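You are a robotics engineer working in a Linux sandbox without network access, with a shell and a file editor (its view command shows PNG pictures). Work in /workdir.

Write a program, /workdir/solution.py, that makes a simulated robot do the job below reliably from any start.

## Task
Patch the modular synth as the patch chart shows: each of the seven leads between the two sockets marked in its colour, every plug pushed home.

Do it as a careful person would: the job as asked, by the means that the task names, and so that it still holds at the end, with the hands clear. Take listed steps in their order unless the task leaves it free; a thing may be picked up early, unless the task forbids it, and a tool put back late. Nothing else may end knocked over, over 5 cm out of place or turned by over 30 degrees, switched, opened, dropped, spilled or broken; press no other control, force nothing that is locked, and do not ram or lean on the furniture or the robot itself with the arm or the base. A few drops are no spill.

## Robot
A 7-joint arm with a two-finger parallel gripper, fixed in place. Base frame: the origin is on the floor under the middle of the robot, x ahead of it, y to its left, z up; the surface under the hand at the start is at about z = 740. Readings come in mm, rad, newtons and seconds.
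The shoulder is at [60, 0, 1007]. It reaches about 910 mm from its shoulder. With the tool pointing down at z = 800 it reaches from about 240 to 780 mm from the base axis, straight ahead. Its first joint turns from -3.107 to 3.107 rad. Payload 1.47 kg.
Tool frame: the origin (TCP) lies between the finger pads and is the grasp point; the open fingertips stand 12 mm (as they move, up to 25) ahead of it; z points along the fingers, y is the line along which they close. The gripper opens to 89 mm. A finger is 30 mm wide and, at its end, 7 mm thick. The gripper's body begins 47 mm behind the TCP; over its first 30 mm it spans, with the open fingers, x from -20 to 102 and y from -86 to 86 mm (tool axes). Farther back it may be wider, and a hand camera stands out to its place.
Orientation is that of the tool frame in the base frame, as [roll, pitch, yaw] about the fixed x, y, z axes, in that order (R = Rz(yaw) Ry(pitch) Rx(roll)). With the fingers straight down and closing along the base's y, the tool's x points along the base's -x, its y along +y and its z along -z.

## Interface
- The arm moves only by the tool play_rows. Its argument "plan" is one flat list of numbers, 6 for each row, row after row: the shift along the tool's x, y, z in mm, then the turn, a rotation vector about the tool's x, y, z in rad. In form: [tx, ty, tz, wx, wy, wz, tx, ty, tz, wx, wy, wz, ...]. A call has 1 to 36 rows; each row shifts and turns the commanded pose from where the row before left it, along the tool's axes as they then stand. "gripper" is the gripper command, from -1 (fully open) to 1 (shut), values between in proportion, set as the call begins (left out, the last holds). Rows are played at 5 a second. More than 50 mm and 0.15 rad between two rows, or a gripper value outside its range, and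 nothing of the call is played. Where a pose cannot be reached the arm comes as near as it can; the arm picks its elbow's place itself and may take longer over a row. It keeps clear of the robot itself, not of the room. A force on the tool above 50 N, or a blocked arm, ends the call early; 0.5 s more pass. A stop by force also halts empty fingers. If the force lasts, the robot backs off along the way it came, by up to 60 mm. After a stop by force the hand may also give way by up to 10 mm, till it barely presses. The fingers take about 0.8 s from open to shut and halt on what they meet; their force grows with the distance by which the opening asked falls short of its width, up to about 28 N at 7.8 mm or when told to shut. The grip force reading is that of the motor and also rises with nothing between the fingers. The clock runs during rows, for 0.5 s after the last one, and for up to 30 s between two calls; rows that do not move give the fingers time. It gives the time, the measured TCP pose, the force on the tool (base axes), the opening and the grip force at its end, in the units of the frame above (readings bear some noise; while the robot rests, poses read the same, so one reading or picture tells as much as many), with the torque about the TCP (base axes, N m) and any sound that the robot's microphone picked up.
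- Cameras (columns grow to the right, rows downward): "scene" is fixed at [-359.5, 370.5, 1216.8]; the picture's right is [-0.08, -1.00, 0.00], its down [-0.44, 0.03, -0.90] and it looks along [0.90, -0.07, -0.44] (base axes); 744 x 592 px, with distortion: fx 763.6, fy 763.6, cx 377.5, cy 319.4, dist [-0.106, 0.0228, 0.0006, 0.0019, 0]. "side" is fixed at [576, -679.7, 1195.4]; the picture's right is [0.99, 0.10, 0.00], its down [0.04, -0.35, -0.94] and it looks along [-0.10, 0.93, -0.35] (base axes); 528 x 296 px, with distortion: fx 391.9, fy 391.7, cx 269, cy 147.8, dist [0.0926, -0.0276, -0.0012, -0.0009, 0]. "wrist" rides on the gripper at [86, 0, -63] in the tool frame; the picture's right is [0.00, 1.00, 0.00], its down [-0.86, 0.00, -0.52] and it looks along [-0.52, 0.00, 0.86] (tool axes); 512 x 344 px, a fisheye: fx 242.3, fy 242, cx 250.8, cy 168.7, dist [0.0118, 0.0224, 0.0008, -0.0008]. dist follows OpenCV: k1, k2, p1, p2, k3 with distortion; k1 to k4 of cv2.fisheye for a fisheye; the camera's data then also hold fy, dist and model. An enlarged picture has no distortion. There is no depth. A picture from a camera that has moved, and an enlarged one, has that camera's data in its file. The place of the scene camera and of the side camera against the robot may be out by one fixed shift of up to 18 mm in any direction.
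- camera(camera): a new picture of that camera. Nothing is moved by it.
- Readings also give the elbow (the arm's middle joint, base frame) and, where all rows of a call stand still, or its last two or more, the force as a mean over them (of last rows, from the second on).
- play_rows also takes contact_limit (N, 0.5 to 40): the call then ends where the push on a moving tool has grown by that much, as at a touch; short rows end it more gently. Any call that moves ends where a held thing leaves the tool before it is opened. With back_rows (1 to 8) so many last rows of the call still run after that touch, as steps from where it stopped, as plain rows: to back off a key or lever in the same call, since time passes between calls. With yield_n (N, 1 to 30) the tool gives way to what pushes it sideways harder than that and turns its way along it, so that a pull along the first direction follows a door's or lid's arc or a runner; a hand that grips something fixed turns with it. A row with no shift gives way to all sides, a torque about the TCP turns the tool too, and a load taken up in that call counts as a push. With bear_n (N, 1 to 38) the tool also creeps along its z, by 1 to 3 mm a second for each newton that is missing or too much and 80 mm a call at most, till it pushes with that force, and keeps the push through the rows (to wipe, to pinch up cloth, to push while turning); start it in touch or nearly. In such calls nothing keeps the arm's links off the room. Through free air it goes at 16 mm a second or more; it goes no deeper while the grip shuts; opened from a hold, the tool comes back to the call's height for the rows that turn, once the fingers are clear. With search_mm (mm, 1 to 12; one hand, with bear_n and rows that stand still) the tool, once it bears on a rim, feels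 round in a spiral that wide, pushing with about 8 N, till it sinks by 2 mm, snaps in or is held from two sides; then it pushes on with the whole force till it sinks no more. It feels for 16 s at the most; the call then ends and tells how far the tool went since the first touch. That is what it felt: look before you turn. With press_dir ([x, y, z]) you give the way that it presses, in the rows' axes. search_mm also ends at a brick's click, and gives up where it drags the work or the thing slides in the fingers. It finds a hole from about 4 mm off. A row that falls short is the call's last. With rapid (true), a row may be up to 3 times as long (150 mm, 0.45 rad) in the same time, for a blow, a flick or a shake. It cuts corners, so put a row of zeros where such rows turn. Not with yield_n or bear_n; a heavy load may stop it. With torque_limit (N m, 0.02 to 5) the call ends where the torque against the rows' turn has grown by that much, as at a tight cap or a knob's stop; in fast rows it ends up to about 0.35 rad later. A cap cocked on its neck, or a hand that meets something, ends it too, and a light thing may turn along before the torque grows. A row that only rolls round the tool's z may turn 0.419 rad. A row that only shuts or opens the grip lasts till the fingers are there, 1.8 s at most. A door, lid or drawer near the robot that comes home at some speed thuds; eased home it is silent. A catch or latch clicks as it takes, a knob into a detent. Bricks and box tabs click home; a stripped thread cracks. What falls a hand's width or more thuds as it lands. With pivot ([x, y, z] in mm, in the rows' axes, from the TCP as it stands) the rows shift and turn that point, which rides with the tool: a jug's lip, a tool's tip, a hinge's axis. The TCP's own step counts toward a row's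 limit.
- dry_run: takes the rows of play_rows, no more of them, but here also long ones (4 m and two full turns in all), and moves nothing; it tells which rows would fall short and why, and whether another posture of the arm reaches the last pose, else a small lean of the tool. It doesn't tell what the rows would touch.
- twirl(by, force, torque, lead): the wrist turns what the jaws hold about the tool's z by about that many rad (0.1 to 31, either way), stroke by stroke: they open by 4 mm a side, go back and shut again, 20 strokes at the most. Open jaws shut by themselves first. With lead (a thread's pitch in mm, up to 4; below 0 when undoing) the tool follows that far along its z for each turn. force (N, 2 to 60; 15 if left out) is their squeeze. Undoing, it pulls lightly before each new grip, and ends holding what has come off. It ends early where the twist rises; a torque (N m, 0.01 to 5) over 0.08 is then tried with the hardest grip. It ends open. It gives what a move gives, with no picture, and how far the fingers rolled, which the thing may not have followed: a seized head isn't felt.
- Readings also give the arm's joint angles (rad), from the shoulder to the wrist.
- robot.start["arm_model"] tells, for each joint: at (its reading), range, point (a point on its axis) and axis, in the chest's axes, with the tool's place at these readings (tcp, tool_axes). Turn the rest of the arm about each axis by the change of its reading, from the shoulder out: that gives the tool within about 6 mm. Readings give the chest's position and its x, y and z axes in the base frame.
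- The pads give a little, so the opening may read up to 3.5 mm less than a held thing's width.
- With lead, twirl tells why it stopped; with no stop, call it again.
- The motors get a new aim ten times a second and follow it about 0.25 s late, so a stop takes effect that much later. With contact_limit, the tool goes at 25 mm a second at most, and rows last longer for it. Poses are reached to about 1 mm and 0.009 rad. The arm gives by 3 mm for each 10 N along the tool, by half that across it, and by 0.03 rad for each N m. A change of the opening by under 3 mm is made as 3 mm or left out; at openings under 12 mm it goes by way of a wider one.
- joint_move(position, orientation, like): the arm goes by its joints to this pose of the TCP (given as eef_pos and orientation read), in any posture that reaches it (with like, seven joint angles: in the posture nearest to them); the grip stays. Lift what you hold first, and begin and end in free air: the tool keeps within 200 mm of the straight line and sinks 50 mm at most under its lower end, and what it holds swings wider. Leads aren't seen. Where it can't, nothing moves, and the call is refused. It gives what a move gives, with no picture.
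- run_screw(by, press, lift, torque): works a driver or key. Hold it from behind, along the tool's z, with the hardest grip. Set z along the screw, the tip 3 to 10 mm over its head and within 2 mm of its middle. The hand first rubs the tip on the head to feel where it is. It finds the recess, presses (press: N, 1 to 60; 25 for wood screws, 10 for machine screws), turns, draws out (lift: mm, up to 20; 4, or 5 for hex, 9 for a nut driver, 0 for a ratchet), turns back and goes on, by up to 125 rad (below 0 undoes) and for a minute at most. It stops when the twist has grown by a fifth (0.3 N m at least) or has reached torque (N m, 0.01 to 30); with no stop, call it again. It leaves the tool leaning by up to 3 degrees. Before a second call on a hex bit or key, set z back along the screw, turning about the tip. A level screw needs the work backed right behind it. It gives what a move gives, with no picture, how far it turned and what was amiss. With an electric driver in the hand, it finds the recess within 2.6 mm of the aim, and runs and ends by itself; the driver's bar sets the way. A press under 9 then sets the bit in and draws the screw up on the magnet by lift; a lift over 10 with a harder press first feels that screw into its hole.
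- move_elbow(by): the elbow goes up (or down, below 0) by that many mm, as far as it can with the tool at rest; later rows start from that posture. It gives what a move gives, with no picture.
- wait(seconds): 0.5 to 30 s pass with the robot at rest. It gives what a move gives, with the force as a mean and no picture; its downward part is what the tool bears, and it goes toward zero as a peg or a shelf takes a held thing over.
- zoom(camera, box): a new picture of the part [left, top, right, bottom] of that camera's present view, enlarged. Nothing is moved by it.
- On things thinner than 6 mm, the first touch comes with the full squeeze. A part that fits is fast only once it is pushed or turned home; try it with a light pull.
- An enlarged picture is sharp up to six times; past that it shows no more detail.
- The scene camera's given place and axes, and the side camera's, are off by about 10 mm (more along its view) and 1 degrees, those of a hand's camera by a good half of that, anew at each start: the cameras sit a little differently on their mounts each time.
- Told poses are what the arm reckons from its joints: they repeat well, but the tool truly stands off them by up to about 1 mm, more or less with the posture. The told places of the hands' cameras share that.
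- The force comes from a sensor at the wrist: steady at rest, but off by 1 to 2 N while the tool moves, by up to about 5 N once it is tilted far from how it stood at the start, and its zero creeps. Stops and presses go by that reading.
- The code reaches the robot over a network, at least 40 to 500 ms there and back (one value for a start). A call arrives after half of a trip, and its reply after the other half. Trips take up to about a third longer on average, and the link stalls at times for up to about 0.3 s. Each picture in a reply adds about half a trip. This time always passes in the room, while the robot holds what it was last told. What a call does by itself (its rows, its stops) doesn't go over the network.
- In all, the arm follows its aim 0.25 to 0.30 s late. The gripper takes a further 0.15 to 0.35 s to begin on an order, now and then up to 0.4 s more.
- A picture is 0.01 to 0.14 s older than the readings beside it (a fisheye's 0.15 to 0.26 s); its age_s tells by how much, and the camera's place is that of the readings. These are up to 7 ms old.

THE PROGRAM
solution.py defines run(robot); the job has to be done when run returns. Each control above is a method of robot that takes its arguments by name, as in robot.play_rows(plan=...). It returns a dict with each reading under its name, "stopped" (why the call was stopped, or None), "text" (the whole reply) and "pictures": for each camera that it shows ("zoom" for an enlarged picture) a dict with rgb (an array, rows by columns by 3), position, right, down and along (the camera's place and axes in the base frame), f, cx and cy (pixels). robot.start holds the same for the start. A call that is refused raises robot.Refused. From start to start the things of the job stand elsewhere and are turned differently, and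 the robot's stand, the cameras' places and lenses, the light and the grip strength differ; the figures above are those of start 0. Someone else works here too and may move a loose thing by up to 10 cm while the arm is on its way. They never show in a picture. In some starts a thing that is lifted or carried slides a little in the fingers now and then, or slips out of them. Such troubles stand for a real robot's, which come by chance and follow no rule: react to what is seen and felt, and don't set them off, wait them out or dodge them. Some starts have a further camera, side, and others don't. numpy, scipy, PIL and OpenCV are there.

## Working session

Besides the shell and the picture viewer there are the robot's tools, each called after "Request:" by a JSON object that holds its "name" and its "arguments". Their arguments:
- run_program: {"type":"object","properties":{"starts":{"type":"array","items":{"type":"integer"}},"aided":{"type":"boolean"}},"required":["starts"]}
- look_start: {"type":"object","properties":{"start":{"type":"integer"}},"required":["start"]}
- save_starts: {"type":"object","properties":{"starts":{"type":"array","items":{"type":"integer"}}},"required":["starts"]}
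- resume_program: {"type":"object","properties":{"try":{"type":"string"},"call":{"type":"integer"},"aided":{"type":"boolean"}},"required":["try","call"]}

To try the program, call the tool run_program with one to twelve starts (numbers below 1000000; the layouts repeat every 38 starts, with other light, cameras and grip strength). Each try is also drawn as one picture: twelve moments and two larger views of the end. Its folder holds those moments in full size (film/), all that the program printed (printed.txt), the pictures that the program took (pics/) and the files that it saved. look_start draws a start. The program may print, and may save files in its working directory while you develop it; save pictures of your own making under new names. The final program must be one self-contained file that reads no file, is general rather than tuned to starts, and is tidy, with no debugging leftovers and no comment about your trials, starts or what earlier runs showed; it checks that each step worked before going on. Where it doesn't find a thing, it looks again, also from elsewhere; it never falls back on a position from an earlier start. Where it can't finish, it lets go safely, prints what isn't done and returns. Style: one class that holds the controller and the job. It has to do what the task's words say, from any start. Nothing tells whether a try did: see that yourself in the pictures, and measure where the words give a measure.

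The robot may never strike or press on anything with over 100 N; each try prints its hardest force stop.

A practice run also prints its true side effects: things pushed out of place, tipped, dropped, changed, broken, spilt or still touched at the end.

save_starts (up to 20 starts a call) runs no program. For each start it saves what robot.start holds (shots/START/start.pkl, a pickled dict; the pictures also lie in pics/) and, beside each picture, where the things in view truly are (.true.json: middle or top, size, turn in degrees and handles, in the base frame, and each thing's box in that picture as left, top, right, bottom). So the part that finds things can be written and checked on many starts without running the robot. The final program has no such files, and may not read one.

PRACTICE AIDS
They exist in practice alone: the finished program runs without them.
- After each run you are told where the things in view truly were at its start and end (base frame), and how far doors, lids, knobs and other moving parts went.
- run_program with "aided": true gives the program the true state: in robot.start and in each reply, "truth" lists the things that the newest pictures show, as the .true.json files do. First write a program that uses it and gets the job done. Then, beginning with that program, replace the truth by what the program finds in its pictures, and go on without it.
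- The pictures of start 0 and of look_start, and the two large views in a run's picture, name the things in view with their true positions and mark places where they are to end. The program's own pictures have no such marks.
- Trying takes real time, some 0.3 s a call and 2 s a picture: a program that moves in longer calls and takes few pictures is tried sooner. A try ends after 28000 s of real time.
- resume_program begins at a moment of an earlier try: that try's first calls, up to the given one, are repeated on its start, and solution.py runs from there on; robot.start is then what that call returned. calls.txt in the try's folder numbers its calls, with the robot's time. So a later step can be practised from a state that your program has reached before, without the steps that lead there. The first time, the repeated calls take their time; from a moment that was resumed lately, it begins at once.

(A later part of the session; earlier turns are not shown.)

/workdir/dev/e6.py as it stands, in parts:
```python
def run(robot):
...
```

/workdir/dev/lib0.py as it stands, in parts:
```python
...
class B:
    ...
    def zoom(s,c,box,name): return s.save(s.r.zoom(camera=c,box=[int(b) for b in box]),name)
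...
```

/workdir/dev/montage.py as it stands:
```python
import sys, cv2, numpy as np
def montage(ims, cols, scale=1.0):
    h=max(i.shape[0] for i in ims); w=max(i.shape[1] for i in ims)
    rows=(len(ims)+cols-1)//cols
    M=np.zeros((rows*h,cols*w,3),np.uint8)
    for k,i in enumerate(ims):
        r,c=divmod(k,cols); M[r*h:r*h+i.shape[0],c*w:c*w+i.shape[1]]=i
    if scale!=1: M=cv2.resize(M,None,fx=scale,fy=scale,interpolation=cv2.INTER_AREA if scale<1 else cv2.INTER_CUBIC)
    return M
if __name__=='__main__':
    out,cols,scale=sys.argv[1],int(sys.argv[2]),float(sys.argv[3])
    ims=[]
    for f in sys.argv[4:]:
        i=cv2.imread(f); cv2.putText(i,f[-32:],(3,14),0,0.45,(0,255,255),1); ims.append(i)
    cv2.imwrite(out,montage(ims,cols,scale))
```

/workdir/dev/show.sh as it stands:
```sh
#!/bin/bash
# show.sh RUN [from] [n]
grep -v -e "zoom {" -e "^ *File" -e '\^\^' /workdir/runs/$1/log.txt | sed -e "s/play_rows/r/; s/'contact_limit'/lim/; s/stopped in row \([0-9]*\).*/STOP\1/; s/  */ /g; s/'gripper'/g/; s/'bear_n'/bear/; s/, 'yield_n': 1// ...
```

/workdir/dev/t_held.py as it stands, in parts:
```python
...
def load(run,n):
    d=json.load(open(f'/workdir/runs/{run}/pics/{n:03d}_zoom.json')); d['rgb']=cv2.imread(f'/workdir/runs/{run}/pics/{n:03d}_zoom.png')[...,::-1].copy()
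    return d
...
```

```bash
cd /workdir; python3 dev/montage.py dev/out/m.png 4 0.5 $(for s in 0 1 5 8; do ls runs/026_start$s/d_*regrip* | head -1; ls runs/026_start$s/d_*bring* | head -1;  ls runs/026_start$s/d_*push_home* | head -1; ls runs/026_start$s/pics/*zoom.png | tail -1; done); for s in 1 5 8; do echo == $s; dev/show.sh 026_start$s 1 999 | sed -n '/plug_in purple \[1,5\]/,/Traceback/p' | grep -v -e fit_plug -e 'locate' | cut -c1-120 | tail -22; done
```

```text
== 1
 [103 t=164.3] r 1 p=[644.5 89.9 959.5] F=[0.2 0.0 0.4] w=22.0 
 [105 t=167.2] joint_move 0 p=[682.1 87.6 936.4] F=[-0.4 0.1 0.3] w=22.0 
 [106 t=168.2] r 1 p=[682.1 88.0 936.2] F=[-0.3 0.2 0.3] w=22.0 
 [108 t=172.3] joint_move 0 p=[592.4 85.7 932.5] F=[0.5 0.5 0.1] w=22.0 
 [109 t=173.3] r 1 p=[592.6 85.8 932.6] F=[0.1 0.1 0.3] w=22.0 
< plugs_near []
> survey [[0,-120],[-290,-10],[290,-10]]
 [111 t=175.8] joint_move 0 p=[452.6 200.1 1054.3] F=[0.1 0.2 -0.3] w=22.0 
 [112 t=176.9] r 1 p=[452.7 199.4 1054.7] F=[0.1 0.0 0.1] w=22.0 
 [114 t=179.8] joint_move 0 p=[343.3 484.7 1056.1] F=[-0.1 0.0 1.0] w=22.0 
 [115 t=180.9] r 1 p=[344.7 484.3 1056.6] F=[0.2 0.0 0.1] w=22.0 
 [117 t=184.7] joint_move 0 p=[727.4 111.4 1056.2] F=[0.0 0.1 0.1] w=22.0 
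 [118 t=186.5] r 1 p=[727.8 109.2 1056.4] F=[0.0 0.3 -0.3] w=22.0 
> plugs_near purple [580.93 258.3 745.5 ]
 [120 t=190.2] joint_move 0 p=[530.6 236.8 952.6] F=[0.4 -0.3 0.3] w=22.0 
 [121 t=191.2] r 1 p=[531.0 236.7 952.5] F=[0.4 -0.2 0.1] w=22.0 
 [123 t=194.1] joint_move 0 p=[493.4 215.1 914.5] F=[0.5 0.0 0.0] w=22.0 
 [124 t=195.1] r 1 p=[493.7 215.2 914.5] F=[0.5 0.0 0.2] w=22.0 
< plugs_near [[Plug([590.32 248.97 745.14],[ 0.69 -0.72 -0.03]),[V,V]]]
! take Failed: the plug cannot be reached
! plug_in Failed: the plug cannot be reached
Traceback (most recent call last):
== 5
 [97 t=152.8] joint_move 0 p=[347.4 -398.5 939.6] F=[-0.2 0.0 -0.1] w=22.0 
 [98 t=153.8] r 1 p=[347.4 -398.3 939.8] F=[-0.2 -0.1 0.0] w=22.0 
 [100 t=156.6] joint_move 0 p=[319.6 -368.3 934.1] F=[-0.2 -0.2 -0.1] w=22.0 
 [101 t=157.6] r 1 p=[319.6 -368.5 934.1] F=[-0.1 -0.4 0.0] w=22.0 
< plugs_near []
> survey [[0,-120],[-290,-10],[290,-10]]
 [103 t=160.3] joint_move 0 p=[396.1 -149.1 1056.8] F=[-0.1 0.0 0.0] w=22.0 
 [104 t=161.3] r 1 p=[395.9 -149.1 1057.0] F=[-0.2 -0.3 0.1] w=22.0 
 [106 t=165.2] joint_move 0 p=[493.0 174.3 1056.3] F=[0.0 -0.4 0.1] w=22.0 
 [107 t=167.0] r 1 p=[492.9 174.4 1056.3] F=[0.0 -0.2 0.1] w=22.0 
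 [109 t=170.6] joint_move 0 p=[444.9 -319.3 1055.2] F=[-0.2 -0.1 -0.2] w=22.0 
 [110 t=171.8] joint_move 0 p=[438.3 -388.9 1054.6] F=[-0.3 -0.4 0.1] w=22.0 
 [111 t=172.8] r 1 p=[438.3 -388.7 1055.0] F=[-0.3 -0.1 -0.1] w=22.0 
> plugs_near purple [407.46 -57. 745.5 ]
 [113 t=176.5] joint_move 0 p=[408.7 -58.7 959.6] F=[-0.3 -0.2 -0.1] w=22.0 
 [114 t=178.3] r 1 p=[407.9 -58.0 958.5] F=[-0.1 -0.1 0.1] w=22.0 
 [116 t=182.2] joint_move 0 p=[405.6 -50.5 939.3] F=[-0.1 -0.1 0.1] w=22.0 
 [117 t=183.2] r 1 p=[405.9 -50.4 939.8] F=[-0.1 -0.4 0.1] w=22.0 
< plugs_near [[Plug([404.7 -69.23 744.86],[-0.16 -0.96 -0.24]),[V,V]]]
! take Failed: the plug cannot be reached
! plug_in Failed: the plug cannot be reached
Traceback (most recent call last):
== 8
 [103 t=134.3] r 1 p=[325.3 -383.2 932.8] F=[0.0 0.2 -0.7] w=22.0 
< plugs_near []
> survey [[0,-120],[-290,-10],[290,-10]]
 [105] joint_move REFUSED it found no way there; nothing moved
 [106 t=137.3] r 8 p=[304.2 -166.9 1057.0] F=[0.5 0.2 -0.8] w=22.0 
 [107 t=138.1] r 1 p=[304.5 -167.5 1057.0] F=[0.3 0.3 -0.9] w=22.0 
 [109 t=141.3] joint_move 0 p=[414.1 98.7 1056.6] F=[0.5 0.3 -0.6] w=22.0 
 [110 t=142.1] r 1 p=[414.1 98.7 1056.6] F=[0.5 0.5 -0.8] w=22.0 
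 [112 t=145.1] joint_move 0 p=[430.4 -405.1 1056.7] F=[0.2 0.4 -0.6] w=22.0 
 [113 t=147.0] joint_move 0 p=[432.0 -435.0 1056.3] F=[0.3 0.3 -1.0] w=22.0 
 [114 t=147.8] r 1 p=[432.0 -435.1 1056.3] F=[0.0 0.5 -0.5] w=22.0 
> plugs_near purple [ 403.26 -136.52 745.5 ]
 [116 t=151.0] joint_move 0 p=[403.5 -139.0 958.7] F=[-0.2 0.3 -0.3] w=22.0 
 [117 t=152.6] r 1 p=[403.6 -137.4 958.8] F=[0.0 0.6 -0.3] w=22.0 
 [119 t=155.5] joint_move 0 p=[357.1 -114.1 932.3] F=[0.7 0.6 -0.9] w=22.0 
 [120 t=156.3] r 1 p=[357.0 -114.2 932.3] F=[0.4 0.5 -0.7] w=22.0 
< plugs_near [[Plug([ 392.55 -140.54 749.99],[-0.65 -0.07 -0.75]),[V,V]]]
> grasp purple Plug([ 392.55 -140.54 749.99],[-0.65 -0.07 -0.75]) Grip(60,1,15,0)
! grasp Failed: there is no clear way
! take Failed: there is no clear way
! plug_in Failed: there is no clear way
Traceback (most recent call last):
```

View /workdir/dev/out/m.png

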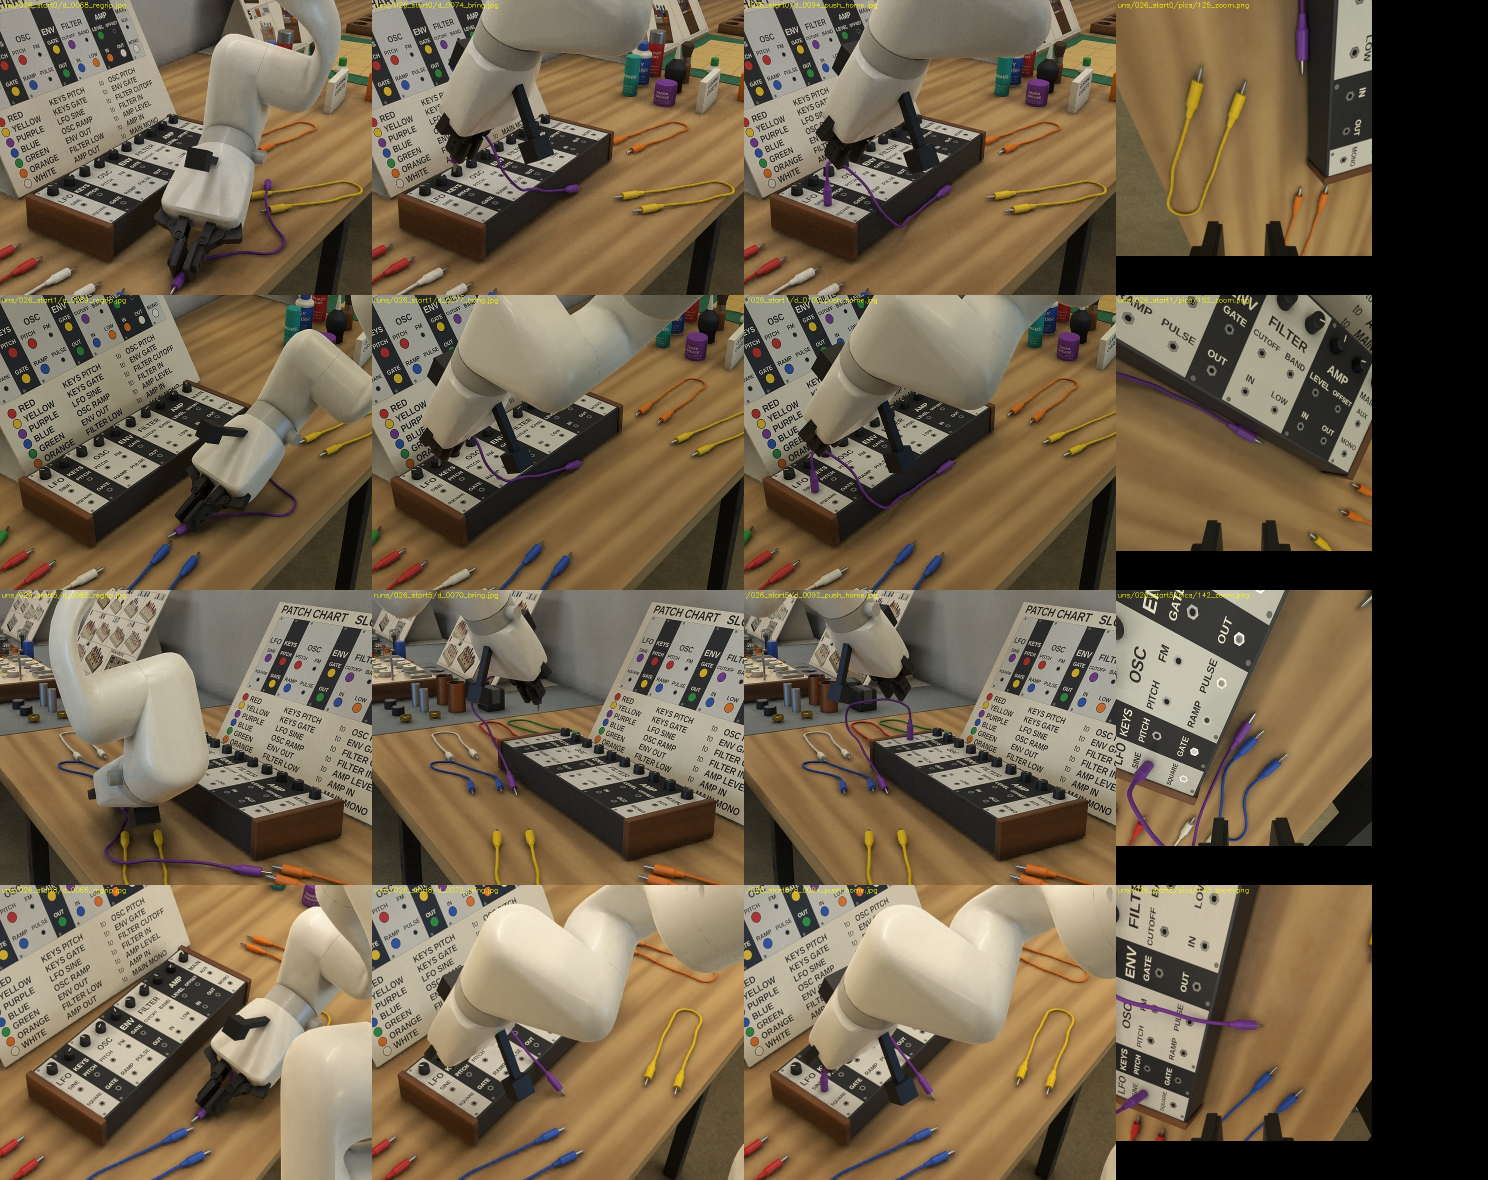

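```bash
cd /workdir; Q=1 dev/show.sh 026_start1 1 999 | sed -n '/> lay_down/,/< push_home/p' | grep -v -e fit_plug -e check_held -e socket_in -e '> aim' | cut -c1-135
```

```text
> lay_down purple [1,0]
 [46 t=79.9] r 2 p=[781.7 147.7 817.1] F=[0.0 0.1 0.3] w=10.3 q=[0.1 1.1 0.1 0.8 0.0 1.1 -2.1] 
> spot_for purple [1,0]
< spot_for [Plug([434.08 309.54 745.44],[-0.57 0.82 0. ]),[ 0.65 0.38 0.01 2.19 0.02 0.57 -1.54]]
> hoist
 [47 t=82.8] joint_move 0 p=[619.0 118.6 1091.9] F=[-0.2 -0.3 0.3] w=10.3 q=[0.2 0.4 0.0 1.2 -0.0 1.6 -2.0] 
 [48 t=84.0] joint_move 0 p=[608.6 116.5 1108.5] F=[-0.2 -0.2 -0.1] w=10.3 q=[0.2 0.3 0.0 1.2 -0.0 1.6 -2.0] 
 [49 t=85.3] joint_move 0 p=[630.7 74.5 1108.5] F=[0.0 -0.2 0.2] w=10.3 q=[0.1 0.4 0.0 1.1 -0.0 1.7 -2.2] 
 [50 t=87.0] joint_move 0 p=[616.9 88.5 988.6] F=[-0.2 0.2 0.5] w=10.3 q=[0.1 0.3 0.1 1.6 -0.0 1.3 -2.2] 
 [51 t=88.6] joint_move 0 p=[521.3 177.9 873.2] F=[-0.2 -0.2 0.2] w=10.3 q=[0.4 0.2 0.0 2.1 0.0 0.9 -2.0] 
 [52 t=90.2] joint_move 0 p=[426.2 319.6 790.8] F=[0.0 -0.3 -0.1] w=10.3 q=[0.7 0.3 0.0 2.2 0.0 0.6 -1.5] 
 [53 t=91.2] r 1 p=[440.8 300.2 773.1] F=[0.1 0.5 0.5] w=10.3 q=[0.6 0.4 0.0 2.2 -0.0 0.6 -1.5] 
 [54 t=93.5] r 6 {lim: 3.0} p=[441.3 298.8 765.9] F=[-0.2 0.0 0.6] w=10.3 q=[0.6 0.4 0.0 2.2 -0.0 0.6 -1.5] STOP6
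< lay_down Plug([434.08 309.54 745.44],[-0.57 0.82 0. ])
> regrip purple Plug([434.08 309.54 745.44],[-0.57 0.82 0. ])
 [56 t=95.1] r 1 p=[441.3 298.8 767.1] F=[-0.2 0.2 0.4] w=10.3 q=[0.6 0.4 0.0 2.2 -0.0 0.6 -1.5] 
 [57 t=96.7] r 3 {g: 0.66} p=[441.3 298.9 767.1] F=[-0.2 0.1 0.4] w=15.2 q=[0.6 0.4 0.0 2.2 -0.0 0.6 -1.5] 
> between_fingers purple Plug([434.67 309.24 744.67],[-0.57 0.82 0. ])
< between_fingers Plug([436.94 310.09 745.03],[-0.36 0.93 -0.11])
 [59 t=101.0] r 14 p=[452.6 283.0 767.4] F=[-0.3 0.4 0.4] w=15.2 q=[-0.1 0.7 0.4 1.9 0.8 1.2 -2.5] 
 [60 t=102.9] r 5 {lim: 3.0} p=[452.7 282.8 765.8] F=[-0.2 0.1 0.7] w=15.2 q=[-0.1 0.8 0.4 1.9 0.8 1.1 -2.5] STOP5
 [61 t=104.3] r 3 p=[452.7 282.8 765.8] F=[-0.1 0.2 0.4] w=15.2 q=[-0.1 0.8 0.4 1.9 0.8 1.1 -2.5] 
> between_fingers purple Plug([434.78 309.4 744.89],[-0.57 0.82 0. ])
< between_fingers Plug([440.21 314.78 745.78],[-0.23 0.97 -0.03])
 [63 t=106.4] r 3 p=[450.7 284.1 768.1] F=[-0.1 0.3 0.4] w=15.2 q=[-0.1 0.7 0.4 1.9 0.8 1.1 -2.5] 
 [64 t=108.3] r 5 {lim: 3.0} p=[450.9 284.1 765.7] F=[-0.1 -0.1 0.4] w=15.2 q=[-0.1 0.7 0.4 1.9 0.8 1.1 -2.5] STOP5
 [65 t=109.8] r 3 p=[450.9 284.2 765.7] F=[-0.1 0.1 0.1] w=15.2 q=[-0.1 0.7 0.4 1.9 0.8 1.1 -2.5] 
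> between_fingers purple Plug([432.87 310.96 745.67],[-0.57 0.82 0. ])
< between_fingers Plug([440.42 314.89 746.27],[-0.2 0.98 0.01])
> close_on purple Plug([-1.56 3.59 38.08],[0.51 0. 0.86]) Grip(30,1,18,0)
 [67 t=112.1] r 2 {g: 1.0} p=[451.1 284.4 766.3] F=[-0.5 0.1 0.1] w=10.3 q=[-0.1 0.7 0.4 1.9 0.8 1.1 -2.5] 
> camera_for [1,0]
< camera_for -2.36
> bring purple [1,0] -2.36
 [70 t=114.6] r 2 p=[468.6 266.3 824.3] F=[-0.1 0.1 0.0] w=10.3 q=[-0.2 0.6 0.4 1.9 0.7 1.3 -2.4] 
 [71 t=116.3] joint_move 0 p=[439.2 290.5 844.4] F=[0.0 0.4 0.0] w=10.3 q=[0.5 0.3 0.1 2.1 0.3 0.9 -2.5] 
 [72 t=118.5] joint_move 0 p=[385.8 336.5 884.4] F=[-0.1 0.2 -0.2] w=10.3 q=[1.4 -0.1 -0.6 2.6 -0.5 0.3 -2.5] 
 [73 t=119.8] joint_move 0 p=[375.7 346.8 893.7] F=[0.1 -0.2 0.2] w=10.3 q=[1.6 -0.1 -0.8 2.6 -0.7 0.1 -2.5] 
 [74] joint_move REFUSED it found no way there; nothing moved
 [75 t=122.4] r 3 p=[466.0 437.2 884.8] F=[0.0 -0.1 0.3] w=10.3 q=[0.9 0.3 -0.1 2.2 -0.0 0.2 -3.1] 
 [76 t=123.5] r 1 p=[465.5 436.8 885.0] F=[0.0 0.1 -0.1] w=10.3 q=[0.9 0.3 -0.1 2.2 -0.0 0.2 -3.1] 
> set_in purple [1,0] -2.36
< aim [482.17 451.72 792.58] held Plug([-1.56 0. 38.08],[0.51 0. 0.86])
 [80 t=126.5] r 3 p=[467.1 438.4 847.7] F=[0.2 0.3 0.2] w=10.3 q=[0.8 0.4 -0.0 2.2 -0.1 0.1 -3.0] 
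< aim [481.97 451.58 792.79] held Plug([-0.32 0.52 39.12],[ 0.51 -0. 0.86])
 [83 t=129.2] r 3 p=[468.5 437.7 843.3] F=[-0.1 0.2 -0.1] w=10.3 q=[0.8 0.4 -0.0 2.2 -0.1 0.1 -3.0] 
 [84 t=130.6] r 3 p=[468.5 437.7 843.3] F=[0.2 0.1 0.1] w=10.3 q=[0.8 0.4 -0.0 2.2 -0.2 0.1 -2.9] 
 [85 t=132.0] r 3 p=[467.2 437.6 843.2] F=[0.4 0.0 -0.1] w=10.3 q=[0.8 0.4 -0.0 2.2 -0.2 0.0 -2.9] 
 [86 t=134.3] r 7 {lim: 3.0} p=[467.4 437.6 839.3] F=[0.4 -0.3 0.1] w=10.3 q=[0.7 0.4 0.1 2.2 -0.4 0.0 -2.8] STOP7
 [87 t=137.7] r 13 {lim: 12} p=[467.9 438.0 831.8] F=[-0.2 -2.0 7.4] w=9.9 q=[0.7 0.4 0.1 2.2 -0.5 0.0 -2.7] 
< set_in [481.97 451.58 792.79]
> push_home [481.97 451.58 792.79] 8.57
 [88 t=140.0] r 3 {g: 0.6} p=[467.8 438.1 831.9] F=[-0.1 0.1 0.3] w=18.2 q=[0.7 0.4 0.1 2.2 -0.5 0.0 -2.7] 
 [89 t=141.4] r 3 p=[468.5 439.4 841.0] F=[0.2 0.0 0.2] w=18.2 q=[0.7 0.4 0.1 2.2 -0.4 0.1 -2.7] 
 [90 t=142.8] r 3 p=[468.8 440.5 845.7] F=[0.3 0.3 -0.3] w=18.2 q=[0.7 0.4 0.1 2.2 -0.5 0.1 -2.7] 
 [91 t=144.3] r 3 p=[469.9 439.9 845.4] F=[0.1 0.6 0.4] w=18.2 q=[0.7 0.4 0.1 2.2 -0.4 0.1 -2.7] 
 [92 t=146.1] r 2 {g: 1.0} p=[469.9 440.0 845.4] F=[0.2 0.8 0.1] w=6.1 q=[0.7 0.4 0.1 2.2 -0.4 0.1 -2.7] 
 [93 t=148.1] r 6 {bear: 14 'yield_n': 6} p=[472.0 442.1 844.7] F=[-2.5 -2.9 14.3] w=6.1 q=[0.7 0.4 0.1 2.2 -0.5 0.0 -2.7] 
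 [94 t=150.2] r 6 {bear: 22 'yield_n': 6} p=[471.9 442.0 844.4] F=[-2.6 -3.2 20.7] w=6.1 q=[0.7 0.4 0.0 2.2 -0.5 -0.0 -2.7] 
 [95 t=152.2] r 6 {bear: 30 'yield_n': 6} p=[472.0 442.4 841.3] F=[-2.8 -3.3 28.8] w=6.8 q=[0.7 0.4 0.0 2.2 -0.5 -0.0 -2.7] 
 [96 t=154.1] r 6 {bear: 38 'yield_n': 6} p=[469.9 440.5 835.1] F=[-1.9 -1.8 2.3] w=6.8 q=[0.8 0.4 -0.0 2.2 -0.5 -0.1 -2.6] snap STOP6
 [97 t=155.1] r 1 p=[470.0 440.6 835.1] F=[-1.7 -1.5 2.1] w=6.8 q=[0.8 0.4 -0.0 2.2 -0.5 -0.1 -2.6] 
 [98 t=157.3] r 3 {g: 0.6} p=[470.2 441.4 835.0] F=[0.2 0.2 0.0] w=17.9 q=[0.8 0.4 -0.0 2.2 -0.5 -0.1 -2.6] 
 [99 t=158.6] r 2 p=[455.1 426.1 902.0] F=[0.7 0.2 -0.1] w=17.9 q=[0.5 0.2 0.3 2.3 -0.4 0.1 -2.8] 
< push_home True
```

```bash
cd /workdir; for s in 0 1 5 8; do grep -A2 '> check_held' runs/026_start$s/log.txt | grep fit_plug | sed 's/.*),//' | tr '\n' ' '; echo; done; python3 - <<'E'
import glob,json,subprocess
out=[]
for s in (1,5):
    fs=[f for f in sorted(glob.glob(f'/workdir/runs/026_start{s}/pics/*zoom.json')) if json.load(open(f))['f']>1700]
    print([(f[-13:-10],round(json.load(open(f))['f'])) for f in fs])
    out+=[f.replace('.json','.png') for f in fs[:6]]
subprocess.run(['python3','/workdir/dev/montage.py','/workdir/dev/out/m.png','6','0.45']+out)
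E
```

```text
0.75] 0.81] 0.75] 
0.62] 0.62] 0.69] 
0.75] 0.75] 0.75] 
0.81] 0.81] 0.81] 
[('086', 1860), ('098', 1860), ('102', 1860)]
[]
```

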